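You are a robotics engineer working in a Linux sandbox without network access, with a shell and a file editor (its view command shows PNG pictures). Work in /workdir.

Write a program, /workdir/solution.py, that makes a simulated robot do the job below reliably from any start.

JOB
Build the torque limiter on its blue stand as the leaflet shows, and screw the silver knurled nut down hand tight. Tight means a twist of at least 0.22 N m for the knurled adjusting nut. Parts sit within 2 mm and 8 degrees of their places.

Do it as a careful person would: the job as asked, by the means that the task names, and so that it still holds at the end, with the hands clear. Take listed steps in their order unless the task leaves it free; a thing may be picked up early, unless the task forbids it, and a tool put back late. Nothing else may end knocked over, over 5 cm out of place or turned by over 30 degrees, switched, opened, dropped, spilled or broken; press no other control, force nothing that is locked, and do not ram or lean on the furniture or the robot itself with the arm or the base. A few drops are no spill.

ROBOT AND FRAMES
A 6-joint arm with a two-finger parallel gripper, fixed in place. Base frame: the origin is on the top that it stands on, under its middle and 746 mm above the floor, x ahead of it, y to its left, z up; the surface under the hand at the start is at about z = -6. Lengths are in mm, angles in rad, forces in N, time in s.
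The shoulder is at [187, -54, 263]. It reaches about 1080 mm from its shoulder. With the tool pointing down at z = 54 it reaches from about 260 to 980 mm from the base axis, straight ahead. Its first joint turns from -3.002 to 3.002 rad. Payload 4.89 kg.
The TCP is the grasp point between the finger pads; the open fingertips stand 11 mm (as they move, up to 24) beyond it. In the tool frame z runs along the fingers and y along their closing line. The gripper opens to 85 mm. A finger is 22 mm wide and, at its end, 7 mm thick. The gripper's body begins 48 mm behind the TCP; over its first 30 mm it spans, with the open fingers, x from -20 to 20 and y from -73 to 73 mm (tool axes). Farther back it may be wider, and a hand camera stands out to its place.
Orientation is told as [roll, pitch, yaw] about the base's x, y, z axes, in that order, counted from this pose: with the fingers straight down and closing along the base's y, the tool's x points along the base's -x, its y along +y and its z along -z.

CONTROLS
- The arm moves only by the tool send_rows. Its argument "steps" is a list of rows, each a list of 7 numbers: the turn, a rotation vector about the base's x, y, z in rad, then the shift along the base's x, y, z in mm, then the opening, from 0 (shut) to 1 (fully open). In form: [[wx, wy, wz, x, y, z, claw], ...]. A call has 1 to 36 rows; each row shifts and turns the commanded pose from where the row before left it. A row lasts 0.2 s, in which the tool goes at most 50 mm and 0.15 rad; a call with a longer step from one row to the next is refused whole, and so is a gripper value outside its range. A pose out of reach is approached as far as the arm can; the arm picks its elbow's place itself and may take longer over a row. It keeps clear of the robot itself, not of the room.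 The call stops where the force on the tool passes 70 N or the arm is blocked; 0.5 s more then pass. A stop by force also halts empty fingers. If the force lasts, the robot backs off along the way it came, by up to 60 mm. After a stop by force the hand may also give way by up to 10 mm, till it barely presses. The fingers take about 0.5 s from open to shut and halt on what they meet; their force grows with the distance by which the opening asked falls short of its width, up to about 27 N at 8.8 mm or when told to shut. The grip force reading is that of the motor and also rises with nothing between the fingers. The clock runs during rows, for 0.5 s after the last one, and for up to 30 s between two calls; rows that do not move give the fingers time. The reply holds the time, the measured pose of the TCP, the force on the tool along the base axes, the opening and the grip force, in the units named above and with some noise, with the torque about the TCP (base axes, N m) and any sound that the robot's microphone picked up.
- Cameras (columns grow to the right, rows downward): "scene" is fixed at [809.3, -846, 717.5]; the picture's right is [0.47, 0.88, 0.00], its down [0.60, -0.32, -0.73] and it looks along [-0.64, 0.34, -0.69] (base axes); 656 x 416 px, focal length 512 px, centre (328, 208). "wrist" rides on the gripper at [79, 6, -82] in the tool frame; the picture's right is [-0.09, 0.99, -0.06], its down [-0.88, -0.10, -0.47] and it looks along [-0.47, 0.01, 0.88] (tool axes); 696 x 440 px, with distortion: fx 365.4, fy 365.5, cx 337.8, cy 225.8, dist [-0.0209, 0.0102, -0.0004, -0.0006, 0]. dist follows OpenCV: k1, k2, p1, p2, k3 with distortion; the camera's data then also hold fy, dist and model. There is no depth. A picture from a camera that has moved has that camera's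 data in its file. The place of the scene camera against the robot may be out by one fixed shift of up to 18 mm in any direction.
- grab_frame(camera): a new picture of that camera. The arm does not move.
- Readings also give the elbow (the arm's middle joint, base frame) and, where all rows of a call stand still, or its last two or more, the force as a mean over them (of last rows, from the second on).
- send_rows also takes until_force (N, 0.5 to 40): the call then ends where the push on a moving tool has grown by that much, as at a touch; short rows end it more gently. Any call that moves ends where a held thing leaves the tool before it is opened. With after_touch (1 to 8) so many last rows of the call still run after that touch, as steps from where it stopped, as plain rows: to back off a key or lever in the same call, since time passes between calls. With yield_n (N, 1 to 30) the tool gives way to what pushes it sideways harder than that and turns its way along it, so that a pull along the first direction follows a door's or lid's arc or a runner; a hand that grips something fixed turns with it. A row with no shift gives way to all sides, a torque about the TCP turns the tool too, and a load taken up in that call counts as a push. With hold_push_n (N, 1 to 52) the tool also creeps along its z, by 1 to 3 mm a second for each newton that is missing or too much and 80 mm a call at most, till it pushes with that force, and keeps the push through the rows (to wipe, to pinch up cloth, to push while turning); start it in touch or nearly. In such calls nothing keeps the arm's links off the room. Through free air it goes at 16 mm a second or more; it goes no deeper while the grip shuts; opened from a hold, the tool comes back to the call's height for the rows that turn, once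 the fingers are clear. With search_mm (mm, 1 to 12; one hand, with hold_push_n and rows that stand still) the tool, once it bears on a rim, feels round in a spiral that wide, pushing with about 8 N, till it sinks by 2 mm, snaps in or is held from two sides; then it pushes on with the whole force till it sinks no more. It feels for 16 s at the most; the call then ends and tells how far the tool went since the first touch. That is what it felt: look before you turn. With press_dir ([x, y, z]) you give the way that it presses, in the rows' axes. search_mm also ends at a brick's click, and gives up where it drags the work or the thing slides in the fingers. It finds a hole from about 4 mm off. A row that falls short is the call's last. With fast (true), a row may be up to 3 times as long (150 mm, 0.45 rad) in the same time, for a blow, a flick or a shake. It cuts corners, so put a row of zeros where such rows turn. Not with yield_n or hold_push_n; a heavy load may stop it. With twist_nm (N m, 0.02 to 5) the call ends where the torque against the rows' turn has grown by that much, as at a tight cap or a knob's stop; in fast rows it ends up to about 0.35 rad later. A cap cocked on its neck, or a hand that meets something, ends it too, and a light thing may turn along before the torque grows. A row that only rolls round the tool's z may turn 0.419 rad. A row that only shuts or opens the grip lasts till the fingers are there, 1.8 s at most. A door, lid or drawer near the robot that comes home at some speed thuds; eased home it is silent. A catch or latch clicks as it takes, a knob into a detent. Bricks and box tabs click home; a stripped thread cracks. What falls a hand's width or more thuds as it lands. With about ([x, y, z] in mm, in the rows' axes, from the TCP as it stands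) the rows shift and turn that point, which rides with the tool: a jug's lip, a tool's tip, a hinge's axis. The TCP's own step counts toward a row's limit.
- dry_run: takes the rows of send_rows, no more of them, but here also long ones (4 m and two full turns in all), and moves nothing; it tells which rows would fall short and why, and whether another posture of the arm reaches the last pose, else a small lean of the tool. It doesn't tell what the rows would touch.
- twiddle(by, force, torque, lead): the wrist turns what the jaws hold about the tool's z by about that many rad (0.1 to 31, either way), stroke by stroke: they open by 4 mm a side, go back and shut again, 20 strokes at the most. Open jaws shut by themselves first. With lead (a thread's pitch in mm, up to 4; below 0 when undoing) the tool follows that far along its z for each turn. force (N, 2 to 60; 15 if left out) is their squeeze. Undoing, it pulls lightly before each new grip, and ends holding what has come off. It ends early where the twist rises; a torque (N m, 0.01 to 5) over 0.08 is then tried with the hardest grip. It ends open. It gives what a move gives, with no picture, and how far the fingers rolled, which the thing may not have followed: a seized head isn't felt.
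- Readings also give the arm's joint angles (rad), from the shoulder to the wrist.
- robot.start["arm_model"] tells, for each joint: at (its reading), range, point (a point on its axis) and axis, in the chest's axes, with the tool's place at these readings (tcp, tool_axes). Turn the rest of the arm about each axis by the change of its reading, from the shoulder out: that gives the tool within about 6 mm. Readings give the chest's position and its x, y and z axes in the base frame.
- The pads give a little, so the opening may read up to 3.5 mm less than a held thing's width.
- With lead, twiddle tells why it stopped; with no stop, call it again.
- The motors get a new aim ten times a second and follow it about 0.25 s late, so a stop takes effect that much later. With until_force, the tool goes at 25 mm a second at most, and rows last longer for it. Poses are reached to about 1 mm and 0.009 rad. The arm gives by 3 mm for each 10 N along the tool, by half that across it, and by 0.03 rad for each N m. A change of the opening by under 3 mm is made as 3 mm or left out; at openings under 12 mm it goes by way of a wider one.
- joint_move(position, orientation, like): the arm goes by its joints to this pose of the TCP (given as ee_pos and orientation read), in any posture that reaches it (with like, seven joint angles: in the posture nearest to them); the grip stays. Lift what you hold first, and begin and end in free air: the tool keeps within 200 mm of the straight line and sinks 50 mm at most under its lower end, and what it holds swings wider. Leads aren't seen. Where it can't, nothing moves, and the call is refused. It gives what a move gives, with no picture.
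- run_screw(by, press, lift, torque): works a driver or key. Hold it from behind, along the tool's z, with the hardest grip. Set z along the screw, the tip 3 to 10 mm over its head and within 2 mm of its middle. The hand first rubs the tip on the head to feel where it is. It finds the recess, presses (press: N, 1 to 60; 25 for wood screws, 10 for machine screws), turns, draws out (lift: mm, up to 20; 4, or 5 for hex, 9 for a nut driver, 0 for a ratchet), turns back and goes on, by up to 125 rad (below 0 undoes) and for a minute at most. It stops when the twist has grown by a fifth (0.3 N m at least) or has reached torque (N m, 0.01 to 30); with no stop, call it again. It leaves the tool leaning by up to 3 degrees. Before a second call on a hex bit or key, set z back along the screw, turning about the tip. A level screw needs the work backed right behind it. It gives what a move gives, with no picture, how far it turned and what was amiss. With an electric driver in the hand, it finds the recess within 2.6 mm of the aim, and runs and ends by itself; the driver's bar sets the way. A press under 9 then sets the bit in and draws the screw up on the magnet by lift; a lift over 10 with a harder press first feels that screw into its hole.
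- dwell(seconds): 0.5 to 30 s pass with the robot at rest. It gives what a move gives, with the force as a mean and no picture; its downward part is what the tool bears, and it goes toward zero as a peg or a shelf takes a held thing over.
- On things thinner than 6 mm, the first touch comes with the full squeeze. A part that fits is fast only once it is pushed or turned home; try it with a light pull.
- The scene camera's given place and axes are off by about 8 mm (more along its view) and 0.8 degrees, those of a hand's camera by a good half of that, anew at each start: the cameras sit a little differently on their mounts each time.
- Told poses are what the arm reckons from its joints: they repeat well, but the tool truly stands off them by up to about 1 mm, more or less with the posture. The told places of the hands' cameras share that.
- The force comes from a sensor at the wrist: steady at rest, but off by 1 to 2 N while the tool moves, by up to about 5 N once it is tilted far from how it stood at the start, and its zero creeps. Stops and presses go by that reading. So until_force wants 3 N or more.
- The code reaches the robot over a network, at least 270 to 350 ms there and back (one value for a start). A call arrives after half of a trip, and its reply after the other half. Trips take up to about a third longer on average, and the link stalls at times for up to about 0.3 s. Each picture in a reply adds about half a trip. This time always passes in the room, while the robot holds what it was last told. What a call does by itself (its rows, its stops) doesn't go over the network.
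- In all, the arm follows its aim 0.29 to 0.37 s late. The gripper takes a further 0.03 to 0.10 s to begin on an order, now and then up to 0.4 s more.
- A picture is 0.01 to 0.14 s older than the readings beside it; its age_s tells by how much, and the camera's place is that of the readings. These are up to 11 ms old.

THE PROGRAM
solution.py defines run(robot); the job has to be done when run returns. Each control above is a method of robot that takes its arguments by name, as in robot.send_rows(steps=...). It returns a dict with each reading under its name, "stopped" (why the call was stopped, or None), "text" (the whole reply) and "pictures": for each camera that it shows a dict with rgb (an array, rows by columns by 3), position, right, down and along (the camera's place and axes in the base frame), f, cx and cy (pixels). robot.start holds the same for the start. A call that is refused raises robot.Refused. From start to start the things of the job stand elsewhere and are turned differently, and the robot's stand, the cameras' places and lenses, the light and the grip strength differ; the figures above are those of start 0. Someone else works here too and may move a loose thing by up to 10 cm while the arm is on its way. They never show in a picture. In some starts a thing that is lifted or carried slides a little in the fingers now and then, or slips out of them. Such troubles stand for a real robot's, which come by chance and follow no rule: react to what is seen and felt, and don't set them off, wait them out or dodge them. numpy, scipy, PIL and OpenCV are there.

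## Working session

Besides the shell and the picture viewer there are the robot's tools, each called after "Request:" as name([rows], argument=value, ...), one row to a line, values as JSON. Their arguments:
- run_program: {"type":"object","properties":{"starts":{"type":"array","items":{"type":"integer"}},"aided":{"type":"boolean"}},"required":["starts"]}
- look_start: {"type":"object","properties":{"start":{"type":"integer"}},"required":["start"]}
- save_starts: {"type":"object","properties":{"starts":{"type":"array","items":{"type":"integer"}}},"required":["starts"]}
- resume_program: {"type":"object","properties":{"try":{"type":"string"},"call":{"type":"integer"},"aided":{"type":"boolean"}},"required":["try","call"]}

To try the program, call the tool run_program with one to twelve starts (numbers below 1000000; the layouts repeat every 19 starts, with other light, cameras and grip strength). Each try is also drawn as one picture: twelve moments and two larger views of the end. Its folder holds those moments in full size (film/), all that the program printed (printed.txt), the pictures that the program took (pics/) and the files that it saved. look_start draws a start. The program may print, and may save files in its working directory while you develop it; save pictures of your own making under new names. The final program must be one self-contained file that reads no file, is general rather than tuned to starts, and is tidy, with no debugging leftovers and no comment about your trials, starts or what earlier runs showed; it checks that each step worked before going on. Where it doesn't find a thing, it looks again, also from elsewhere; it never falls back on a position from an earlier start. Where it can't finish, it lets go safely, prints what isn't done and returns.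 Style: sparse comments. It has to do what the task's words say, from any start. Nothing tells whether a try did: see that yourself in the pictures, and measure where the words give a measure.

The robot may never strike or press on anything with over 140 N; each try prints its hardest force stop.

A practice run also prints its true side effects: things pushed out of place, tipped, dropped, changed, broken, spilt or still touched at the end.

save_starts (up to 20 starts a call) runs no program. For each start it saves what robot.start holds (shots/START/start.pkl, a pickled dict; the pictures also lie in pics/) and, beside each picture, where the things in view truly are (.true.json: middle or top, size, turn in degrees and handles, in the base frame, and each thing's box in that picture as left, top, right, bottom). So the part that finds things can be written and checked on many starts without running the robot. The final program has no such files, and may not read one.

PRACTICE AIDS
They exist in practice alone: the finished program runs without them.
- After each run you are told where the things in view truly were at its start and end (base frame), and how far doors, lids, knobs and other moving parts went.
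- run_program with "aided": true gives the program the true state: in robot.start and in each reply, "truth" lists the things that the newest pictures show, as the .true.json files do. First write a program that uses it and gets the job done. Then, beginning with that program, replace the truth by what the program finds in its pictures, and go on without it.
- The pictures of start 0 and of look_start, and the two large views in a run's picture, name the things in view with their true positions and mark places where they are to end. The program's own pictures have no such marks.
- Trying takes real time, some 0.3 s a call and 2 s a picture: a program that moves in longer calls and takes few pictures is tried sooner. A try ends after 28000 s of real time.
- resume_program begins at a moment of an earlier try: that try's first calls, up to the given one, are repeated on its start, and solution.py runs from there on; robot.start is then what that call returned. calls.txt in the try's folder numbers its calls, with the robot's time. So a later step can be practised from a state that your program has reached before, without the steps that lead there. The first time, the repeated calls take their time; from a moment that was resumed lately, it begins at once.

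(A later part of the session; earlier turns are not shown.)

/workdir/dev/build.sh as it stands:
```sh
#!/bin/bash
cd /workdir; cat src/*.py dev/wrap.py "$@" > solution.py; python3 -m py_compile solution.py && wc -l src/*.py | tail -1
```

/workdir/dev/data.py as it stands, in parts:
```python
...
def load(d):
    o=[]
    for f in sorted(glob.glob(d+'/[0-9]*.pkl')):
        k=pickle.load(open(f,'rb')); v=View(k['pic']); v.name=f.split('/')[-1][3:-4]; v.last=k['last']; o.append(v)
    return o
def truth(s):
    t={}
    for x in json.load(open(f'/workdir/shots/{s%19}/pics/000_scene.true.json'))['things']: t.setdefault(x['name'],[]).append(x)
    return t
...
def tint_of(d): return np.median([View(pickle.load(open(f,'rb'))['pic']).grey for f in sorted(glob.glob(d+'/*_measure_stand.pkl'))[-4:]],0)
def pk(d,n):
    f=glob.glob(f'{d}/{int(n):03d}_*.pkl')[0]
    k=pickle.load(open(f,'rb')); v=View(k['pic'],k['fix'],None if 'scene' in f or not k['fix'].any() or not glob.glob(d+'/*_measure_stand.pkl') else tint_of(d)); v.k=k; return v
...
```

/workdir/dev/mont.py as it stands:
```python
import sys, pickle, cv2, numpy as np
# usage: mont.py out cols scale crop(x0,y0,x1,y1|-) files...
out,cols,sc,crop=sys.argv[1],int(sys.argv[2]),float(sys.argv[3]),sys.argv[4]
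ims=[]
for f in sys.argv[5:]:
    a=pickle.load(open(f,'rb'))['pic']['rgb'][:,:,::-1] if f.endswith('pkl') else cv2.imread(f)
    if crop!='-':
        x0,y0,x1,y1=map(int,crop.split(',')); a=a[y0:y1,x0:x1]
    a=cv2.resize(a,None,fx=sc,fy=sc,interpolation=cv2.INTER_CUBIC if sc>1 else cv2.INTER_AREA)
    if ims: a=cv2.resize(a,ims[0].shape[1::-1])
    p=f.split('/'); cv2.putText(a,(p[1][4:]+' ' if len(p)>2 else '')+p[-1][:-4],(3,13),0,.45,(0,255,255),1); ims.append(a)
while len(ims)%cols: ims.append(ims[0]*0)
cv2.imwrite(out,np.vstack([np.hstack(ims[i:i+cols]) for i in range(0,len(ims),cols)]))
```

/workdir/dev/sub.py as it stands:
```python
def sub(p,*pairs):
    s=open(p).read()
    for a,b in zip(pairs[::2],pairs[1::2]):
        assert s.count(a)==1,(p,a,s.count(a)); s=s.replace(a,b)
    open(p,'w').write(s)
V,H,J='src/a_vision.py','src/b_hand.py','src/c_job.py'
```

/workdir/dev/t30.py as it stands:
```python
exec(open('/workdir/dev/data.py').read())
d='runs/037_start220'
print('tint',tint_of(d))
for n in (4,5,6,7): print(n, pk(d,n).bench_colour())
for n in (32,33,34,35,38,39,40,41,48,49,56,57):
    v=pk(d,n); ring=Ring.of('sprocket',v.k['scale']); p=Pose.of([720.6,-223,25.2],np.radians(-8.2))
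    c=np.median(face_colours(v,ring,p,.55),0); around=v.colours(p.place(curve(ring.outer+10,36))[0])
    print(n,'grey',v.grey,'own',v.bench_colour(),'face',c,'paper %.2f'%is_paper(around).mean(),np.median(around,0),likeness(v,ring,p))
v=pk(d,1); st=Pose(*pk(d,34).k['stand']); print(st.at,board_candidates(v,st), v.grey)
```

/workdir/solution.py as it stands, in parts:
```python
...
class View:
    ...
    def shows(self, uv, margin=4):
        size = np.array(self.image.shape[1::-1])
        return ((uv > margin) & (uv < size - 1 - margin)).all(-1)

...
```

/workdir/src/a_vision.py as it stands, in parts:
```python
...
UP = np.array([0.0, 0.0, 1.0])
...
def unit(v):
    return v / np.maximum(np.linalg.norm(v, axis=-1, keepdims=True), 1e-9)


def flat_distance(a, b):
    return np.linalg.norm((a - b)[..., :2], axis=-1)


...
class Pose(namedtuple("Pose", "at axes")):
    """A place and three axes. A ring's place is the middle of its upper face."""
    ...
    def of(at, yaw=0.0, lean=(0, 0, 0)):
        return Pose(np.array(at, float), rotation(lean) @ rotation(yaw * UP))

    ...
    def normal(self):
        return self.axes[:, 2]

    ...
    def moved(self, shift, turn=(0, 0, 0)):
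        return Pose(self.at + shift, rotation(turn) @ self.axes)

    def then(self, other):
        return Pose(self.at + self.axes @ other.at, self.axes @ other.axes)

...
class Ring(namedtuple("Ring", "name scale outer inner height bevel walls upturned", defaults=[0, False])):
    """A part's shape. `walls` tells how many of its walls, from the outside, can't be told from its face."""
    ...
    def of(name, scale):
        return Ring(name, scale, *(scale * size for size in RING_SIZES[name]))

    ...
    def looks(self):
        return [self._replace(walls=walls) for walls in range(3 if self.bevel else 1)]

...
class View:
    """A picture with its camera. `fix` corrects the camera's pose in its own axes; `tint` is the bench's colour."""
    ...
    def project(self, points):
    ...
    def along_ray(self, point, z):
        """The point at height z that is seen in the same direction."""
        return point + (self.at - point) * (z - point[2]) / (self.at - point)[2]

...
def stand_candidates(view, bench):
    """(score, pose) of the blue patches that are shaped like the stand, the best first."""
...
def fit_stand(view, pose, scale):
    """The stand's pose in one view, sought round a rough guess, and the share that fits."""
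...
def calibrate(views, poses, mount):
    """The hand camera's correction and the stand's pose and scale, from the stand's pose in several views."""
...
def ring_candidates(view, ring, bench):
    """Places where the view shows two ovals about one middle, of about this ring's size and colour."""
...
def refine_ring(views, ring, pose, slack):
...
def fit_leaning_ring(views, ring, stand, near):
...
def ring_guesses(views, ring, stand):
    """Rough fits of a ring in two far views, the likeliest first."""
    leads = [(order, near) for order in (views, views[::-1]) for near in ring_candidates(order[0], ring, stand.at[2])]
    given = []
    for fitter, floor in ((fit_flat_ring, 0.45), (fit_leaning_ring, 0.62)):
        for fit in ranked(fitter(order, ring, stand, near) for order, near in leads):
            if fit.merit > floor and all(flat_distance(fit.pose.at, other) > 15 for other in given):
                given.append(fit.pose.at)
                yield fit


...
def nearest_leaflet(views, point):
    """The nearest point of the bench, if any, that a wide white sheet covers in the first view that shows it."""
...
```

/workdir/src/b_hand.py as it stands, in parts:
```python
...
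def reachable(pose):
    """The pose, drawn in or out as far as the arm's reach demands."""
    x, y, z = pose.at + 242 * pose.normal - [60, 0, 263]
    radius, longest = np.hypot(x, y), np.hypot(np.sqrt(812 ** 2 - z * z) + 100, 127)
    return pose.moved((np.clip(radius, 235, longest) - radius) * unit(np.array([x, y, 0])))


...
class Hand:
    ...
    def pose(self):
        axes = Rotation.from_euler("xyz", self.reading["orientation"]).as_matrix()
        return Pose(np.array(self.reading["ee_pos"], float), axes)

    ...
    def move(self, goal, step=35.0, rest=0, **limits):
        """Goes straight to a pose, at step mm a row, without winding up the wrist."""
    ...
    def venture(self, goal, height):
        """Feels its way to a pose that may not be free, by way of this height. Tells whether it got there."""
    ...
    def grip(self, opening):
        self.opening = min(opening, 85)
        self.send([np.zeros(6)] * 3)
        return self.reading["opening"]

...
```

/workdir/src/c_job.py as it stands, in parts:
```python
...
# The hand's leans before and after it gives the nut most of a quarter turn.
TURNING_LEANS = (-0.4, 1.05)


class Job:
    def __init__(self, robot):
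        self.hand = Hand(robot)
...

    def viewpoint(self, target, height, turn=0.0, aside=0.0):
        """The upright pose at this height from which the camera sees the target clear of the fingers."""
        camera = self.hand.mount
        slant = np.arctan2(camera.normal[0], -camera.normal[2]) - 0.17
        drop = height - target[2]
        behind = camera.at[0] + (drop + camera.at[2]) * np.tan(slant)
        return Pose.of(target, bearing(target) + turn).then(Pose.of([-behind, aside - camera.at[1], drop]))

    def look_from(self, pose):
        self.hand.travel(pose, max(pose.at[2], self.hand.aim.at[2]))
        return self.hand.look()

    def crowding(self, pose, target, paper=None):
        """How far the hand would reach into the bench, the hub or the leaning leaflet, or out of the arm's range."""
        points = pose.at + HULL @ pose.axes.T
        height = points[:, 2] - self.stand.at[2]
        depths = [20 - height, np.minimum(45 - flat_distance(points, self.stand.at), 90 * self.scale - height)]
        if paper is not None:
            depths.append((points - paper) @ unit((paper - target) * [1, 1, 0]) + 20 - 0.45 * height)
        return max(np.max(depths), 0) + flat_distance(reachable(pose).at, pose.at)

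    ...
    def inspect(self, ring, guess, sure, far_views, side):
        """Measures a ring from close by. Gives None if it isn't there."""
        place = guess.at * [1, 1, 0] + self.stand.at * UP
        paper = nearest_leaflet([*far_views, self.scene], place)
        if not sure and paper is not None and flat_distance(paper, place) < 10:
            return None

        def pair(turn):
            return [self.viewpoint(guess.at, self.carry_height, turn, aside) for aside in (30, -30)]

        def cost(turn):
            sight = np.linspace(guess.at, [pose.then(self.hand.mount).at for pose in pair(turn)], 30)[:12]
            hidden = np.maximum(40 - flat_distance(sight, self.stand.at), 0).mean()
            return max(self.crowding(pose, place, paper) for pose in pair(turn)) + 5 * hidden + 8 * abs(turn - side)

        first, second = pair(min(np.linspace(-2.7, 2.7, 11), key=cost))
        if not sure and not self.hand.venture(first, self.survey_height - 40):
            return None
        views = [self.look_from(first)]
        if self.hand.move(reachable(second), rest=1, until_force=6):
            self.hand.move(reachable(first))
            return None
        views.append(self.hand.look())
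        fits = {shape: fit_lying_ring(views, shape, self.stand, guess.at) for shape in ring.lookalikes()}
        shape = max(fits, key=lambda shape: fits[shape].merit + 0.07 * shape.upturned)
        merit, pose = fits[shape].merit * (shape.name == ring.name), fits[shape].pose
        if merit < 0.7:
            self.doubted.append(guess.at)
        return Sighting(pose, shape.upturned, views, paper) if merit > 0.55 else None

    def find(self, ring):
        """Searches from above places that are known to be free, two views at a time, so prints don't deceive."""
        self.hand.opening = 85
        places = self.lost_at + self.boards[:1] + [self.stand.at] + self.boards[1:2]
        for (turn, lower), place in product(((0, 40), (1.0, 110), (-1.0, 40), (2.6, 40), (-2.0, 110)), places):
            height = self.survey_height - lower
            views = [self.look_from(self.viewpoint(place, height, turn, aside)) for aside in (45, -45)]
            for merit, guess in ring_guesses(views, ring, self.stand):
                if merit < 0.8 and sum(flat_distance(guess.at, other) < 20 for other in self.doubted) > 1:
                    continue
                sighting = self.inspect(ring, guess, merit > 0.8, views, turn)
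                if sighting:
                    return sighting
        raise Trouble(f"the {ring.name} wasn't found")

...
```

View /workdir/dev/m.png

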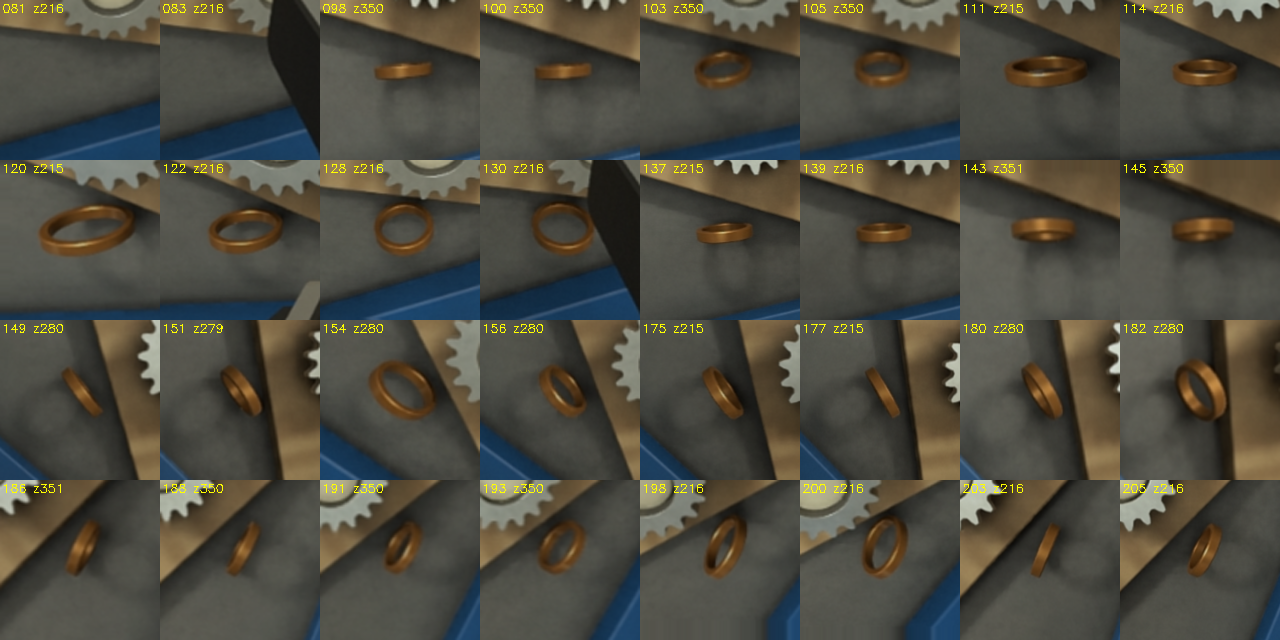

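```bash
cd /workdir && sed -i 's/\.bench_colour()/.usual_colour(np.ones(3),.7)/' dev/t30.py && cat > dev/r263.py <<'E'
exec(open('/workdir/dev/data.py').read())
import os
d='/workdir/runs/042_start263'; P=np.array([664,-363,14.])
def pic(n):
    f=f'{d}/pics/{n:03d}_wrist.png'; j=json.load(open(f[:-4]+'.json')); j['rgb']=cv2.imread(f)[:,:,::-1]; return j
if not os.path.exists('/workdir/dev/c263.pkl'):
    vs=[View(pic(n)) for n in (7,9,12,15,17)]; g=stand_candidates(vs[0],-5)[0][1]; g,_=fit_stand(vs[0],g,1.); g=Pose(vs[0].along_ray(g.at,-5),g.axes)
    mount=Pose(*pk('/workdir/runs/041_start253',10).k['mount'])
    fix,st,sc,sh=calibrate(vs,[fit_stand(v,g,1.)[0] for v in vs],mount); z=truth(263)['limiter stand'][0]['foot_top_z'][0]; rise=z-st.at[2]
    print(st.at,sc,sh,rise)
    pickle.dump((fix+np.r_[rise*UP@mount.axes,0,0,0],tuple(st.moved(rise*UP)),sc,np.median([v.grey for v in vs],0)),open('/workdir/dev/c263.pkl','wb'))
fix,st,sc,tint=pickle.load(open('/workdir/dev/c263.pkl','rb')); st=Pose(*st); ring=Ring.of('bush',sc)
def W(n): return View(pic(n),fix,tint)
def fm(f): return '%.2f %s tilt %.0f'%(f.merit,f.pose.at.round(1),np.degrees(f.pose.tilt))
E
cat > dev/t37.py <<'E'
exec(open('/workdir/dev/r263.py').read())
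for a,b in ((98,100),(103,105),(111,114),(120,122),(128,130),(137,139),(149,151),(154,156),(180,182),(191,193),(198,200)):
    vs=[W(a),W(b)]; print(a,b,'z%d'%vs[0].at[2])
    for o in (vs,vs[::-1]):
        want=o[0].along_ray(P,st.at[2]+24*sc); c=ring_candidates(o[0],ring,st.at[2]); hit=[i for i,p in enumerate(c) if flat_distance(p,want)<8]
        print('    cand',hit,len(c),fm(fit_leaning_ring(o,ring,st,c[hit[0]] if hit else want)))
E
python3 dev/t37.py
```

```text
[ 767.22 -416.63   -6.37] 1.0536510210856835 0.9575033200531209 4.368063900508435
98 100 z354
    cand [] 7 0.41 [ 664.8 -363.2   16. ] tilt 79
    cand [] 6 0.41 [ 664.5 -363.4   18.8] tilt 79
103 105 z354
    cand [] 7 0.92 [ 662.8 -363.1   14.2] tilt 90
    cand [6] 7 0.92 [ 662.8 -363.1   14.1] tilt 90
111 114 z219
    cand [] 7 0.44 [ 666.  -364.2   14.2] tilt 46
    cand [3] 7 0.43 [ 666.  -364.    14.6] tilt 46
120 122 z219
    cand [3] 7 0.67 [ 667.8 -364.2   16.2] tilt 36
    cand [3] 7 0.91 [ 662.2 -362.    14.4] tilt 90
128 130 z220
    cand [3] 7 0.93 [ 662.6 -363.    14.7] tilt 91
    cand [5] 7 0.93 [ 662.6 -363.    14.7] tilt 91
137 139 z219
    cand [5] 7 0.44 [ 664.4 -363.    15.9] tilt 77
    cand [5] 7 0.45 [ 664.3 -362.8   16.2] tilt 77
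149 151 z284
    cand [] 7 0.53 [ 666.5 -364.    16.9] tilt 73
    cand [3] 7 0.53 [ 666.5 -364.1   17.1] tilt 73
154 156 z284
    cand [3] 7 0.91 [ 662.7 -362.1   14.7] tilt 90
    cand [4] 7 0.91 [ 662.7 -362.1   14.7] tilt 90
180 182 z284
    cand [3] 7 0.71 [ 668.1 -363.5   13.3] tilt 87
    cand [2] 7 0.72 [ 668.1 -363.4   13.2] tilt 87
191 193 z354
    cand [4] 7 0.84 [ 661.6 -362.6   15. ] tilt 91
    cand [5] 7 0.84 [ 661.6 -362.6   15. ] tilt 91
198 200 z219
    cand [] 7 0.88 [ 661.1 -361.6   15.2] tilt 90
    cand [4] 7 0.59 [ 663.1 -363.    15.4] tilt 84
```

```bash
cd /workdir && python3 - <<'E'
exec(open('dev/sub.py').read())
sub(J,'''            return [self.viewpoint(guess.at, self.carry_height, turn, aside) for aside in (30, -30)]

        def cost(turn):
            sight = np.linspace(guess.at, [pose.then(self.hand.mount).at for pose in pair(turn)], 30)[:12]
            hidden = np.maximum(40 - flat_distance(sight, self.stand.at), 0).mean()
            return max(self.crowding(pose, place, paper) for pose in pair(turn)) + 5 * hidden + 8 * abs(turn - side)
''','''            target = guess.at - 120 * (guess.tilt > 1) * UP  # a ring on its rim is seen from farther back
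            return [self.viewpoint(target, self.carry_height, turn, aside) for aside in (30, -30)]

        def cost(turn):
            eyes = np.array([pose.then(self.hand.mount).at for pose in pair(turn)])
            hidden = np.maximum(40 - flat_distance(np.linspace(guess.at, eyes, 30)[:12], self.stand.at), 0).mean()
            edge_on = np.maximum(0.45 - np.abs(unit(eyes - guess.at) @ guess.normal), 0).mean()
            return (max(self.crowding(pose, place, paper) for pose in pair(turn)) + 5 * hidden + 200 * edge_on
                    + 8 * abs(turn - side))
''')
sub(V,'''            if fit.merit > floor and all(flat_distance(fit.pose.at, other) > 15 for other in given):
                given.append(fit.pose.at)
''','''            if fit.merit > floor and all(flat_distance(fit.pose.at, other.at) > 15 or fit.pose.tilt > other.tilt + 1
                                         for other in given):
                given.append(fit.pose)
''')
import pickle
fix,st,sc,tint=pickle.load(open('dev/c263.pkl','rb'))
open('dev/h_263.py','w').write(f'''

STACK = STACK[1:3]
def _prep(self):
    self.hand.fix, self.hand.tint = np.array({fix.tolist()}), np.array({tint.tolist()})
    self.stand, self.scale = Pose(np.array({st[0].tolist()}), np.array({st[1].tolist()})), {sc}
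    self.boards = [np.array([588., -280, 6])]
    self.hand.grip(85)
Job.prepare = _prep
''')
E
dev/build.sh dev/h_263.py; sed -n 68,77p runs/042_start263/calls.txt
```

```text
 1216 total
68 156.4 s send_rows
69 158.2 s send_rows
70 160.2 s send_rows
71 161.8 s send_rows
72 164.4 s send_rows
73 166.2 s send_rows
74 168.0 s send_rows
75 169.7 s send_rows
76 170.1 s grab_frame
77 172.1 s send_rows
```

Request:
resume_program(try="042_start263", call=76)

```text
start 263: the program ran to its end; ended at 474 s after 124 calls; force stops 0; side effects: none; picture: runs/043_start263/film.png
truly, at the start (base frame, mm): limiter stand middle [767.0, -417.0, 39.0], turned 70.0 degrees; friction lining middle [546.0, -378.0, 25.0], turned -28.0 degrees; bronze centre bush middle [485.0, -307.0, 26.0], turned -59.0 degrees; plate sprocket middle [619.0, -316.0, 26.0], turned -45.0 degrees; friction lining middle [690.0, -251.0, 25.0], turned 115.0 degrees; pressure plate middle [558.0, -245.0, 26.0], turned -7.0 degrees; knurled adjusting nut middle [481.0, -384.0, 16.0], turned -173.0 degrees
truly, at the end (base frame, mm): limiter stand middle [767.0, -417.0, 39.0], turned 70.0 degrees; friction lining middle [767.0, -417.0, 52.0], turned -26.0 degrees; bronze centre bush middle [767.0, -417.0, 58.0], turned 33.0 degrees; plate sprocket middle [767.0, -416.0, 58.0], turned -49.0 degrees; friction lining middle [690.0, -251.0, 25.0], turned 115.0 degrees; pressure plate middle [558.0, -245.0, 26.0], turned -14.0 degrees; knurled adjusting nut middle [481.0, -384.0, 16.0], turned -173.0 degrees; coupling stand middle [895.0, -560.0, 45.0], turned -39.0 degrees; parts board middle [588.0, -280.0, 12.0], turned -49.0 degrees; upper coupling hub middle [998.0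, -668.0, 26.0], turned -43.0 degrees; limiter leaflet middle [828.0, -113.0, 135.0], turned -43.0 degrees; new spider middle [939.0, -732.0, 18.0], turned -43.0 degrees; coupling leaflet middle [1172.0, -434.0, 135.0], turned -43.0 degrees; parts board middle [1003.0, -732.0, 8.0], turned -43.0 degrees; scrap tray middle [1115.0, -612.0, 9.0], turned -43.0 degrees
The bush has to be taken again: it sat badly in the fingers and was laid down
The torque limiter is built and its nut is tight.
```

```bash
cd /workdir && cp final_v3.py solution.py; grep -E '^(>|!|<) (add|inspect|pick|fit_lying|close_on|fit_held|put_down|rel press)' runs/043_start263/log.txt | cut -c1-150; cat dev/h_drop.py
```

```text
> add  bush 54.00 #3
> pick  bush #3
> inspect  bush P([ 629.8 -182.3   16.8] y-1.5 l[0. 0.]) False [V2, V3] 0 #7
< fit_lying_ring [V4, V5] bush = [0.43, P([ 631.  -184.3    4.1] y-1.9 l[0. 0.])]
> inspect  bush P([ 699.7 -254.4    4.1] y-5.0 l[0. 0.]) False [V2, V3] 0 #14
< fit_lying_ring [V6, V7] bush = [0.46, P([ 693.7 -253.1   18.5] y-8.0 l[12.3 25.7])]
> inspect  bush P([ 662.5 -362.5   14.3] y1.1 l[-43.1 -79.5]) True [V2, V3] 0 #21
< fit_lying_ring [V8, V9] bush = [0.63, P([ 662.  -361.9   14.9] y-5.5 l[-42.9 -77.8])]
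< inspect = [P([ 662.  -361.9   14.9] y-5.5 l[-42.9 -77.8]), False, [V8, V9], [ 802.51 -222.52   -2.  ]]
> close_on  bush P([ 654.7 -357.4   31.8] y-31.0 l[-17.7 -29.5]) #27
< pick = P([ -2.9   0.  -18.4] y24.8 l[  0.  -54.3])
< fit_held_ring [V10, V11] bush = [0.87, P([ -2.   -0.8 -19.4] y27.9 l[  2.9 -52.1])]
> put_down  bush #40
> pick  bush #45
> inspect  bush P([ 784.2 -372.3   25.2] y-0.0 l[0. 0.]) True [V12, V13] 0 #50
< fit_lying_ring [V14, V15] bush = [0.96, P([ 784.1 -372.2   25.2] y-0.0 l[0. 0.])]
< inspect = [P([ 784.1 -372.2   25.2] y-0.0 l[0. 0.]), False, [V14, V15], [ 872.22 -288.28   -2.  ]]
> close_on  bush P([ 784.1 -372.2   42.7] y-97.2 l[0. 0.]) #57
< pick = P([  0.7  -0.  -18.4] y97.3 l[0.  0.1])
< fit_held_ring [V16, V17] bush = [0.95, P([ -0.4  -0.7 -17.6] y97.0 l[0.  0.6])]
< rel press_on -0.5
> add  sprocket 54.00 #85
> pick  sprocket #85
> inspect  sprocket P([ 619.9 -316.2   29.6] y-5.0 l[0. 0.]) True [V18, V19] 0 #90
< fit_lying_ring [V20, V21] sprocket = [0.79, P([ 620.1 -316.3   29.6] y-5.0 l[0. 0.])]
< inspect = [P([ 620.1 -316.3   29.6] y-5.0 l[0. 0.]), False, [V20, V21], [ 739.89 -164.25   -2.  ]]
> close_on  sprocket P([ 620.1 -316.3   39.1] y-25.0 l[0. 0.]) #97
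< pick = P([ 0.   0.  -9.3] y20.2 l[ 0.  -0.2])
< fit_held_ring [V22, V23] sprocket = [0.80, P([ 0.2 -0.6 -9.9] y19.8 l[-0.1  0.3])]
< rel press_on 0.4

_H = dict(rng=None, left=None, done=set())
_carry = Job.carry
def carry(self, ring, held):
    if _H['rng'] is None: _H['rng'] = np.random.default_rng(int(abs(self.hand.robot.start['ee_pos'][0]) * 10))
    key = (ring.name, _H.get('seat'))
    _H['left'] = int(_H['rng'].choice([0, 1, 1, 1, 2, 3, 4])) if key not in _H['done'] and _H['rng'].random() < 0.6 else None
    _H['done'].add(key)
    return _carry(self, ring, held)
Job.carry = carry
_add = Job.add
def add(self, ring, seat): _H['seat'] = seat; return _add(self, ring, seat)
Job.add = add
def HOOK(robot, name, k):
    if name != 'send_rows' or _H['left'] is None: return
    if _H['left'] > 0: _H['left'] -= 1; return
    _H['left'] = None; rows = k['steps']; i = int(_H['rng'].integers(len(rows))); o = rows[0][6]
    rows += [[0.0] * 6 + [o] for _ in range(max(0, i + 5 - len(rows)))]
    for r in rows[i:i + 3]: r[6] = o + 20 / 85
    log('HOOK%d/%d' % (i, len(rows)))
```

```bash
cd /workdir && cat > dev/t38.py <<'E'
exec(open('/workdir/dev/r263.py').read())
g=Pose.of([662.5,-362.5,14.3],0,np.radians([-43.1,-79.5,0]))
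for n in (2,3,8,9):
    v=pk('/workdir/runs/043_start263',n); print(n,'facing %.2f'%(unit(v.at-g.at)@g.normal),v.project(g.at))
for n in (103,105,120,122,128,130,198,200): v=W(n); print(n,'facing %.2f'%(unit(v.at-g.at)@g.normal),v.project(g.at))
vs=[pk('/workdir/runs/043_start263',n) for n in (8,9)]
for look in ring.looks(): print(fm(refine_ring(vs,look,g,[3,3,1,.1,.1,.1])))
E
python3 dev/t38.py; python3 dev/mont.py dev/m.png 2 0.8 - runs/043_start263/008_*.pkl runs/043_start263/009_*.pkl
```

```text
2 facing 0.43 [260.64 256.48]
3 facing 0.44 [342.23 253.21]
8 facing 0.26 [287.77 195.13]
9 facing 0.27 [383.07 191.85]
103 facing 0.49 [284.13 278.9 ]
105 facing 0.50 [362.62 275.86]
120 facing 0.50 [ 51.99 293.73]
122 facing 0.52 [143.75 289.14]
128 facing 0.71 [376.54 373.76]
130 facing 0.71 [449.17 368.22]
198 facing 0.38 [304.61 387.41]
200 facing 0.53 [378.35 382.37]
0.56 [ 661.9 -361.9   14.8] tilt 89
0.64 [ 662.  -362.    14.8] tilt 89
0.61 [ 662.3 -362.    14.7] tilt 90
```

View /workdir/dev/m.png

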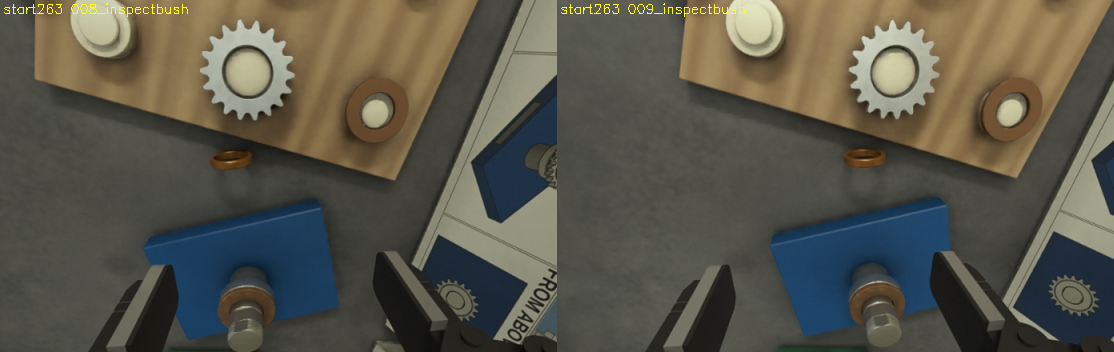

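```bash
cd /workdir && python3 - <<'E'
exec(open('dev/sub.py').read())
sub(J,'''            target = guess.at - 120 * (guess.tilt > 1) * UP  # a ring on its rim is seen from farther back
            return [self.viewpoint(target, self.carry_height, turn, aside) for aside in (30, -30)]
''','''            slant = 0.52 if guess.tilt > 1 else None  # a ring on its rim shows its face only from the side
            return [self.viewpoint(guess.at, self.carry_height, turn, aside, slant) for aside in (30, -30)]
''',
"def viewpoint(self, target, height, turn=0.0, aside=0.0):","def viewpoint(self, target, height, turn=0.0, aside=0.0, slant=None):",
"        slant = np.arctan2(camera.normal[0]","        slant = slant or np.arctan2(camera.normal[0]")
E
dev/build.sh dev/h_263.py
```

```text
 1216 total
```

Request:
resume_program(try="042_start263", call=76)

```text
start 263: the program ran to its end; ended at 450 s after 115 calls; force stops 0; side effects: none; picture: runs/044_start263/film.png
truly, at the start (base frame, mm): limiter stand middle [767.0, -417.0, 39.0], turned 70.0 degrees; friction lining middle [546.0, -378.0, 25.0], turned -28.0 degrees; bronze centre bush middle [485.0, -307.0, 26.0], turned -59.0 degrees; plate sprocket middle [619.0, -316.0, 26.0], turned -45.0 degrees; friction lining middle [690.0, -251.0, 25.0], turned 115.0 degrees; pressure plate middle [558.0, -245.0, 26.0], turned -7.0 degrees; knurled adjusting nut middle [481.0, -384.0, 16.0], turned -173.0 degrees
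truly, at the end (base frame, mm): limiter stand middle [767.0, -417.0, 39.0], turned 70.0 degrees; friction lining middle [767.0, -417.0, 52.0], turned -26.0 degrees; bronze centre bush middle [767.0, -417.0, 58.0], turned 35.0 degrees; plate sprocket middle [766.0, -417.0, 58.0], turned -50.0 degrees; friction lining middle [690.0, -251.0, 25.0], turned 115.0 degrees; pressure plate middle [558.0, -245.0, 26.0], turned -14.0 degrees; knurled adjusting nut middle [481.0, -384.0, 16.0], turned -173.0 degrees; coupling stand middle [895.0, -560.0, 45.0], turned -39.0 degrees; parts board middle [588.0, -280.0, 12.0], turned -49.0 degrees; upper coupling hub middle [998.0, -668.0, 26.0], turned -43.0 degrees; limiter leaflet middle [828.0, -113.0, 135.0], turned -43.0 degrees; new spider middle [939.0, -732.0, 18.0], turned -43.0 degrees; coupling leaflet middle [1172.0, -434.0, 135.0], turned -43.0 degrees; parts board middle [1003.0, -732.0, 8.0], turned -43.0 degrees; scrap tray middle [1115.0, -612.0, 9.0], turned -43.0 degrees
The bush has to be taken again: it sat badly in the fingers and was laid down
The torque limiter is built and its nut is tight.
```

```bash
cd /workdir && grep -E '^(>|!|<) (fit_lying|put_down|rel press)' runs/044_start263/log.txt | cut -c1-150; dev/build.sh dev/h_drop.py
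```

```text
< fit_lying_ring [V4, V5] bush = [0.40, P([ 631.  -184.7    4.1] y-4.1 l[0. 0.])]
< fit_lying_ring [V6, V7] bush = [0.94, P([ 663.1 -362.7   13.4] y0.3 l[-44.  -78.1])]
> put_down  bush #32
< fit_lying_ring [V12, V13] bush = [1.00, P([ 785.9 -372.8   25.2] y-0.0 l[0. 0.])]
< rel press_on -0.4
< fit_lying_ring [V18, V19] sprocket = [0.82, P([ 620.2 -316.1   29.6] y-5.0 l[0. 0.])]
< rel press_on 0.1
 1216 total
```

Request:
run_program(starts=[268,269,270,271,272,273])

```text
start 268: the program ran to its end; ended at 1032 s after 391 calls; force stops 0; side effects: none; picture: runs/045_start268/film.png
truly, at the start (base frame, mm): limiter stand middle [722.0, -441.0, 34.0], turned 37.0 degrees; friction lining middle [633.0, -296.0, 20.0], turned 173.0 degrees; bronze centre bush middle [451.0, -394.0, 21.0], turned 136.0 degrees; plate sprocket middle [580.0, -370.0, 22.0], turned -19.0 degrees; friction lining middle [505.0, -317.0, 20.0], turned 128.0 degrees; pressure plate middle [529.0, -448.0, 22.0], turned -29.0 degrees; knurled adjusting nut middle [502.0, -515.0, 2.0], turned -49.0 degrees; parts board middle [543.0, -344.0, 8.0], turned -35.0 degrees; lid middle [362.0, 130.0, 145.0], turned -66.0 degrees
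truly, at the end (base frame, mm): limiter stand middle [722.0, -441.0, 34.0], turned 37.0 degrees; friction lining middle [722.0, -442.0, 58.0], turned 170.0 degrees; plate sprocket middle [722.0, -441.0, 52.0], turned -23.0 degrees; pressure plate middle [722.0, -441.0, 63.0], turned -143.0 degrees; knurled adjusting nut middle [722.0, -441.0, 74.0], turned 123.0 degrees; parts board middle [543.0, -344.0, 8.0], turned -35.0 degrees; coupling stand middle [869.0, -598.0, 43.0], turned 6.0 degrees; limiter leaflet middle [780.0, -145.0, 132.0], turned -33.0 degrees
The lining has to be taken again: it isn't between the fingers
The bush has to be taken again: it isn't between the fingers
The lining has to be taken again: it isn't between the fingers
The plate has to be taken again: it isn't between the fingers
The plate has to be taken again: stopped in row 27: the held thing left the tool; the commanded pose is now the measured one
The nut has to be taken again: it isn't between the fingers
The torque limiter is built and its nut is tight.

start 269: the program ran to its end; ended at 1488 s after 504 calls; force stops 0; side effects: none; picture: runs/045_start269/film.png
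truly, at the start (base frame, mm): limiter stand middle [113.0, 828.0, 38.0], turned -129.0 degrees; friction lining middle [-41.0, 611.0, 24.0], turned 89.0 degrees; bronze centre bush middle [148.0, 519.0, 24.0], turned -91.0 degrees; plate sprocket middle [51.0, 612.0, 25.0], turned -113.0 degrees; friction lining middle [53.0, 517.0, 24.0], turned -107.0 degrees; pressure plate middle [147.0, 614.0, 25.0], turned 125.0 degrees; knurled adjusting nut middle [232.0, 578.0, 5.0], turned -161.0 degrees; wooden mallet middle [-117.0, 364.0, 26.0], turned -175.0 degrees; limiter leaflet middle [-225.0, 642.0, 122.0], turned 95.0 degrees; parts board middle [53.0, 565.0, 10.0], turned 91.0 degrees; bench oil can middle [-192.0, 146.0, 74.0], turned 137.0 degrees
truly, at the end (base frame, mm): limiter stand middle [113.0, 828.0, 38.0], turned -129.0 degrees; plate sprocket middle [114.0, 828.0, 56.0], turned 91.0 degrees; friction lining middle [113.0, 828.0, 61.0], turned -113.0 degrees; pressure plate middle [113.0, 827.0, 67.0], turned -130.0 degrees; knurled adjusting nut middle [108.0, 875.0, 39.0], turned -173.0 degrees; parts board middle [52.0, 565.0, 10.0], turned 91.0 degrees; limiter leaflet middle [-225.0, 642.0, 122.0], turned 95.0 degrees; wooden mallet middle [-117.0, 364.0, 26.0], turned -175.0 degrees
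The lining has to be taken again: it isn't between the fingers
The bush has to be taken again: it isn't between the fingers
The sprocket has to be taken again: it isn't between the fingers
The plate has to be taken again: it isn't between the fingers
The nut has to be taken again: it isn't between the fingers
The nut has to be taken again: it isn't between the fingers
Not finished: the nut wasn't found. Still to be fitted: nut.

start 270: the program ran to its end; ended at 987 s after 389 calls; force stops 0; side effects: none; picture: runs/045_start270/film.png
truly, at the start (base frame, mm): limiter stand middle [434.0, -263.0, 42.0], turned -99.0 degrees; friction lining middle [665.0, -261.0, 28.0], turned -165.0 degrees; bronze centre bush middle [761.0, -270.0, 29.0], turned 158.0 degrees; plate sprocket middle [656.0, -355.0, 29.0], turned -25.0 degrees; friction lining middle [644.0, -452.0, 28.0], turned 0.0 degrees; pressure plate middle [751.0, -365.0, 29.0], turned -144.0 degrees; knurled adjusting nut middle [773.0, -492.0, 21.0], turned -150.0 degrees
truly, at the end (base frame, mm): limiter stand middle [433.0, -262.0, 42.0], turned -98.0 degrees; friction lining middle [433.0, -262.0, 66.0], turned -176.0 degrees; plate sprocket middle [433.0, -262.0, 61.0], turned -98.0 degrees; pressure plate middle [433.0, -262.0, 71.0], turned -99.0 degrees; knurled adjusting nut middle [433.0, -262.0, 83.0], turned -6.0 degrees; coupling stand middle [255.0, -346.0, 50.0], turned -172.0 degrees; parts board middle [703.0, -361.0, 14.0], turned 174.0 degrees; limiter leaflet middle [580.0, -619.0, 126.0], turned 176.0 degrees; upper coupling hub middle [56.0, -281.0, 29.0], turned 174.0 degrees; new spider middle [64.0, -202.0, 19.0], turned 174.0 degrees
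The lining has to be taken again: it isn't between the fingers
The lining has to be taken again: it isn't between the fingers
The lining has to be taken again: it isn't between the fingers
The lining has to be taken again: it isn't between the fingers
The sprocket has to be taken again: it isn't between the fingers
The nut has to be taken again: it isn't between the fingers
The torque limiter is built and its nut is tight.

start 271: the program ran to its end; ended at 1035 s after 380 calls; force stops 0; side effects: none; picture: runs/045_start271/film.png
truly, at the start (base frame, mm): limiter stand middle [871.0, -79.0, 33.0], turned -160.0 degrees; friction lining middle [710.0, 31.0, 20.0], turned 179.0 degrees; bronze centre bush middle [619.0, -135.0, 21.0], turned -164.0 degrees; plate sprocket middle [708.0, -55.0, 21.0], turned 167.0 degrees; friction lining middle [623.0, -51.0, 20.0], turned -170.0 degrees; pressure plate middle [703.0, -139.0, 21.0], turned 21.0 degrees; knurled adjusting nut middle [893.0, -190.0, 3.0], turned -145.0 degrees; wooden mallet middle [466.0, 164.0, 24.0], turned 78.0 degrees; limiter leaflet middle [764.0, 195.0, 120.0], turned -8.0 degrees; parts board middle [665.0, -53.0, 9.0], turned -3.0 degrees
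truly, at the end (base frame, mm): limiter stand middle [870.0, -79.0, 33.0], turned -160.0 degrees; plate sprocket middle [870.0, -79.0, 49.0], turned 101.0 degrees; friction lining middle [870.0, -79.0, 54.0], turned -171.0 degrees; pressure plate middle [870.0, -79.0, 58.0], turned 20.0 degrees; knurled adjusting nut middle [870.0, -79.0, 69.0], turned 41.0 degrees; coupling stand middle [1071.0, -107.0, 47.0], turned -17.0 degrees; parts board middle [668.0, -54.0, 9.0], turned -3.0 degrees; limiter leaflet middle [764.0, 195.0, 120.0], turned -8.0 degrees; upper coupling hub middle [1258.0, -142.0, 24.0], turned -5.0 degrees; new spider middle [1251.0, -222.0, 15.0], turned -5.0 degrees; coupling leaflet middle [1245.0, 154.0, 120.0], turned -5.0 degrees
The lining has to be taken again: it isn't between the fingers
The sprocket has to be taken again: it isn't between the fingers
The sprocket has to be taken again: stopped in row 3: the held thing left the tool; the commanded pose is now the measured one
The sprocket has to be taken again: it isn't between the fingers
The plate has to be taken again: it isn't between the fingers
The torque limiter is built and its nut is tight.

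start 272: the program ran to its end; ended at 1054 s after 365 calls; force stops 0; side effects: none; picture: runs/045_start272/film.png
truly, at the start (base frame, mm): limiter stand middle [618.0, -668.0, 40.0], turned 24.0 degrees; friction lining middle [568.0, -528.0, 26.0], turned -86.0 degrees; bronze centre bush middle [359.0, -523.0, 27.0], turned -78.0 degrees; plate sprocket middle [483.0, -567.0, 27.0], turned 119.0 degrees; friction lining middle [399.0, -606.0, 26.0], turned 123.0 degrees; pressure plate middle [444.0, -483.0, 27.0], turned 163.0 degrees; knurled adjusting nut middle [646.0, -532.0, 8.0], turned 145.0 degrees; wooden mallet middle [421.0, -290.0, 31.0], turned 43.0 degrees; lid middle [346.0, 10.0, 162.0], turned -14.0 degrees; bench oil can middle [346.0, 10.0, 85.0], turned -14.0 degrees; parts board middle [463.0, -524.0, 13.0], turned -64.0 degrees; limiter leaflet middle [737.0, -405.0, 129.0], turned -44.0 degrees
truly, at the end (base frame, mm): limiter stand middle [618.0, -668.0, 40.0], turned 24.0 degrees; friction lining middle [619.0, -667.0, 63.0], turned -78.0 degrees; plate sprocket middle [618.0, -669.0, 58.0], turned 125.0 degrees; pressure plate middle [618.0, -668.0, 68.0], turned -158.0 degrees; knurled adjusting nut middle [618.0, -668.0, 80.0], turned -76.0 degrees; coupling stand middle [774.0, -818.0, 50.0], turned -49.0 degrees; parts board middle [462.0, -524.0, 13.0], turned -64.0 degrees; limiter leaflet middle [737.0, -405.0, 129.0], turned -44.0 degrees; upper coupling hub middle [892.0, -948.0, 28.0], turned -44.0 degrees
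The bush has to be taken again: it isn't between the fingers
The lining has to be taken again: it isn't between the fingers
The plate has to be taken again: it isn't between the fingers
The torque limiter is built and its nut is tight.

start 273: the program ran to its end; ended at 1075 s after 401 calls; force stops 0; side effects: none; picture: runs/045_start273/film.png
truly, at the start (base frame, mm): limiter stand middle [226.0, 462.0, 35.0], turned -113.0 degrees; friction lining middle [164.0, 634.0, 22.0], turned 75.0 degrees; bronze centre bush middle [181.0, 719.0, 23.0], turned -116.0 degrees; plate sprocket middle [251.0, 618.0, 23.0], turned 64.0 degrees; friction lining middle [267.0, 704.0, 22.0], turned -97.0 degrees; pressure plate middle [338.0, 604.0, 23.0], turned 86.0 degrees; knurled adjusting nut middle [242.0, 817.0, 5.0], turned -43.0 degrees; coupling stand middle [276.0, 273.0, 47.0], turned -81.0 degrees; parts board middle [259.0, 661.0, 10.0], turned -100.0 degrees; new spider middle [193.0, 99.0, 17.0], turned -89.0 degrees; upper coupling hub middle [278.0, 101.0, 28.0], turned -89.0 degrees
truly, at the end (base frame, mm): limiter stand middle [224.0, 461.0, 35.0], turned -113.0 degrees; friction lining middle [224.0, 461.0, 57.0], turned 62.0 degrees; plate sprocket middle [224.0, 461.0, 52.0], turned 90.0 degrees; pressure plate middle [224.0, 461.0, 62.0], turned 65.0 degrees; knurled adjusting nut middle [224.0, 461.0, 73.0], turned -94.0 degrees; coupling stand middle [276.0, 273.0, 47.0], turned -81.0 degrees; parts board middle [259.0, 661.0, 10.0], turned -100.0 degrees; limiter leaflet middle [533.0, 603.0, 132.0], turned -93.0 degrees; upper coupling hub middle [278.0, 101.0, 28.0], turned -89.0 degrees; new spider middle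 [193.0, 99.0, 17.0], turned -89.0 degrees; parts board middle [236.0, 55.0, 7.0], turned -89.0 degrees
The lining has to be taken again: it isn't between the fingers
The lining has to be taken again: stopped in row 19: the held thing left the tool; the commanded pose is now the measured one
The bush has to be taken again: it isn't between the fingers
The sprocket has to be taken again: it isn't between the fingers
The plate has to be taken again: stopped in row 2: the held thing left the tool; the commanded pose is now the measured one
The nut has to be taken again: it isn't between the fingers
The torque limiter is built and its nut is tight.
```

```bash
cd /workdir && cat src/*.py > solution.py; awk '/^> add  nut/{p=1} p' runs/045_start269/log.txt | grep -E '^(>|!|<) (inspect|pick|fit_lying|close_on|fit_held)|HOOK' | cut -c1-130 | grep -v '] plate' | head -30
cat > dev/t39.py <<'E'
exec(open('/workdir/dev/data.py').read())
d='/workdir/runs/045_start269'; P=np.array([108,875,39.]); ims=[]
def fm(f): return '%.2f %s tilt %.0f'%(f.merit,f.pose.at.round(1),np.degrees(f.pose.tilt))
ns=[int(f.split('/')[-1][:3]) for f in sorted(glob.glob(d+'/*findnut.pkl'))][-30:]
for n in ns:
    v=pk(d,n); uv=v.project(P)
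    if not v.shows(uv,20): continue
    h=int(55*365/np.linalg.norm(v.at-P)); c=cv2.getRectSubPix(np.ascontiguousarray(v.k['pic']['rgb'][:,:,::-1]),(2*h,2*h),tuple(map(float,uv))); c=cv2.resize(c,(160,160),interpolation=cv2.INTER_CUBIC)
    cv2.putText(c,'%d'%n,(2,12),0,.4,(0,255,255),1); ims.append(c)
ims=ims[:24]
while len(ims)%8: ims.append(ims[0]*0)
cv2.imwrite('dev/m.png',np.vstack([np.hstack(ims[i:i+8]) for i in range(0,len(ims),8)]))
E
python3 dev/t39.py
```

```text
> pick  nut #353
> inspect  nut P([233.  579.3  12.5] y-2.6 l[0. 0.]) True [V78, V79] 0 #358
< fit_lying_ring [V80, V81] nut = [0.99, P([232.7 578.3  12.5] y0.6 l[0. 0.])]
< fit_lying_ring [V80, V81] nut = [0.61, P([232.7 579.   12.5] y3.4 l[0. 0.])]
< inspect = [P([232.7 578.3  12.5] y0.6 l[0. 0.]), False, [V80, V81], None]
> close_on  nut P([232.7 578.3  22.5] y53.4 l[0. 0.]) #365
! close_on Setback("it isn't between the fingers")
! pick Setback("it isn't between the fingers")
> pick  nut #372
> inspect  nut P([272.1 490.8  12.5] y-5.1 l[0. 0.]) True [V82, V83] 0 #377
< fit_lying_ring [V84, V85] nut = [1.00, P([271.7 490.5  12.5] y0.1 l[0. 0.])]
< fit_lying_ring [V84, V85] nut = [0.62, P([271.7 491.1  12.5] y-1.7 l[0. 0.])]
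< inspect = [P([271.7 490.5  12.5] y0.1 l[0. 0.]), False, [V84, V85], [488.1  526.79  -4.4 ]]
> close_on  nut P([271.7 490.5  22.5] y76.7 l[0. 0.]) #384
< pick = P([ 0.1  0.  -9.9] y-76.8 l[ 0.  -0.3])
HOOK2/7
> pick  nut #403
> inspect  nut P([-333.7  735.2   25.2] y0.0 l[0. 0.]) False [V103, V104] 1.00 #437
> inspect  nut P([148.4 611.1  25.2] y-0.0 l[0. 0.]) False [V107, V108] -1.00 #446
< fit_lying_ring [V109, V110] nut = [0.27, P([151.5 611.8  12.5] y0.1 l[0. 0.])]
< fit_lying_ring [V109, V110] nut = [0.32, P([148.4 613.7  12.5] y4.6 l[0. 0.])]
> inspect  nut P([140.8 541.   37.9] y0.7 l[0. 0.]) False [V129, V130] -2.00 #495
< fit_lying_ring [V131, V132] nut = [0.00, P([143.2 527.6  12.5] y0.0 l[0. 0.])]
< fit_lying_ring [V131, V132] nut = [0.00, P([145.7 528.8  12.5] y-0.0 l[0. 0.])]
! pick Trouble("the nut wasn't found")
```

View /workdir/dev/m.png

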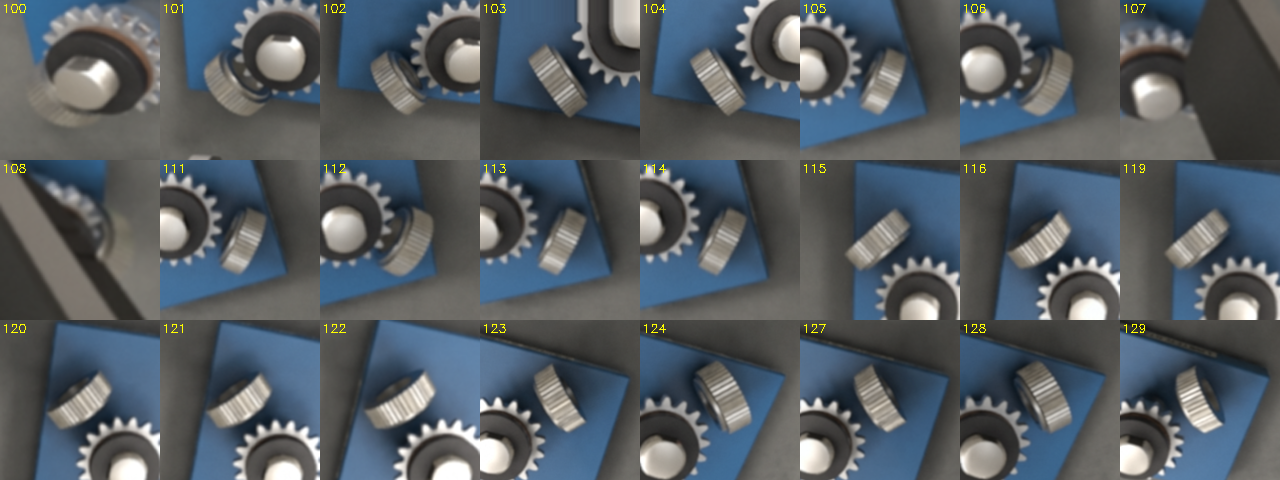

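```bash
cd /workdir && python3 - <<'E'
exec(open('dev/sub.py').read())
sub(J,'''TURNING_LEANS = (-0.4, 1.05)
''','''TURNING_LEANS = (-0.4, 1.05)
# Rounds of a search: turn, depth below the survey height, slant. Only slanted views show a ring that stands on its rim.
SEARCH_ROUNDS = ((0, 40, None), (1.0, 110, None), (-1.0, 40, None), (2.6, 40, None), (-2.0, 110, None),
                 *product((0, 0.8, -0.8, 1.6, -1.6, 2.5, -2.5), [100], [0.65]))
''',
'''    def crowding(self, pose''','''    def look_twice(self, first, second, wary):
        """Two views from poses side by side; None if the hand meets something."""
        if wary and not self.hand.venture(first, self.survey_height - 40):
            return None
        view = self.look_from(first)
        if self.hand.move(reachable(second), rest=1, until_force=6):
            self.hand.move(reachable(first))
            return None
        return [view, self.hand.look()]

    def crowding(self, pose''',
'''        first, second = pair(min(np.linspace(-2.7, 2.7, 11), key=cost))
        if not sure and not self.hand.venture(first, self.survey_height - 40):
            return None
        views = [self.look_from(first)]
        if self.hand.move(reachable(second), rest=1, until_force=6):
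            self.hand.move(reachable(first))
            return None
        views.append(self.hand.look())
''','''        views = self.look_twice(*pair(min(np.linspace(-2.7, 2.7, 11), key=cost)), wary=not sure)
        if not views:
            return None
''',
"slant = 0.52 if guess.tilt > 1 else None  # a ring on its rim shows its face only from the side","slant = 0.52 if guess.tilt > 1 else None",
'''        for (turn, lower), place in product(((0, 40), (1.0, 110), (-1.0, 40), (2.6, 40), (-2.0, 110)), places):
            height = self.survey_height - lower
            views = [self.look_from(self.viewpoint(place, height, turn, aside)) for aside in (45, -45)]
            for merit, guess in ring_guesses(views, ring, self.stand):
''','''        for (turn, lower, slant), place in product(SEARCH_ROUNDS, places):
            pair = [self.viewpoint(place, self.survey_height - lower, turn, aside, slant) for aside in (45, -45)]
            if slant and any(self.crowding(pose, place, nearest_leaflet([self.scene], place)) > 10 for pose in pair):
                continue
            views = self.look_twice(*pair, wary=bool(slant))
            if not views:
                continue
            for merit, guess in ring_guesses(views, ring, self.stand):
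''')
exec(open('dev/data.py').read())
d='/workdir/runs/045_start269'; k=pk(d,101).k; st=k['stand']
open('dev/h_269.py','w').write(f'''

STACK = STACK[5:]
SEARCH_ROUNDS = SEARCH_ROUNDS[:1] + SEARCH_ROUNDS[5:]
def _prep(self):
    self.hand.fix, self.hand.tint = np.array({k['fix'].tolist()}), np.array({tint_of(d).tolist()})
    self.stand, self.scale = Pose(np.array({st[0].tolist()}), np.array({st[1].tolist()})), {k['scale']}
    self.boards = []
    self.hand.grip(85)
Job.prepare = _prep
''')
E
dev/build.sh dev/h_269.py
```

```text
 1228 total
```

Request:
resume_program(try="045_start269", call=406)

```text
start 269: the program ran to its end; ended at 1201 s after 44 calls; force stops 0; side effects: none; picture: runs/046_start269/film.png
truly, at the start (base frame, mm): limiter stand middle [113.0, 828.0, 38.0], turned -129.0 degrees; friction lining middle [-41.0, 611.0, 24.0], turned 89.0 degrees; bronze centre bush middle [148.0, 519.0, 24.0], turned -91.0 degrees; plate sprocket middle [51.0, 612.0, 25.0], turned -113.0 degrees; friction lining middle [53.0, 517.0, 24.0], turned -107.0 degrees; pressure plate middle [147.0, 614.0, 25.0], turned 125.0 degrees; knurled adjusting nut middle [232.0, 578.0, 5.0], turned -161.0 degrees; wooden mallet middle [-117.0, 364.0, 26.0], turned -175.0 degrees; limiter leaflet middle [-225.0, 642.0, 122.0], turned 95.0 degrees; parts board middle [53.0, 565.0, 10.0], turned 91.0 degrees; bench oil can middle [-192.0, 146.0, 74.0], turned 137.0 degrees
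truly, at the end (base frame, mm): limiter stand middle [113.0, 828.0, 38.0], turned -129.0 degrees; plate sprocket middle [114.0, 828.0, 56.0], turned 91.0 degrees; friction lining middle [113.0, 828.0, 61.0], turned -113.0 degrees; pressure plate middle [113.0, 827.0, 67.0], turned -130.0 degrees; knurled adjusting nut middle [108.0, 875.0, 39.0], turned -173.0 degrees; limiter leaflet middle [-225.0, 642.0, 122.0], turned 95.0 degrees; coupling stand middle [-10.0, 1004.0, 46.0], turned 66.0 degrees; parts board middle [52.0, 565.0, 10.0], turned 91.0 degrees; coupling leaflet middle [-285.0, 1119.0, 122.0], turned 97.0 degrees; upper coupling hub middle [-1.0, 1186.0, 25.0], turned 97.0 degrees
Not finished: the nut wasn't found. Still to be fitted: nut.
```

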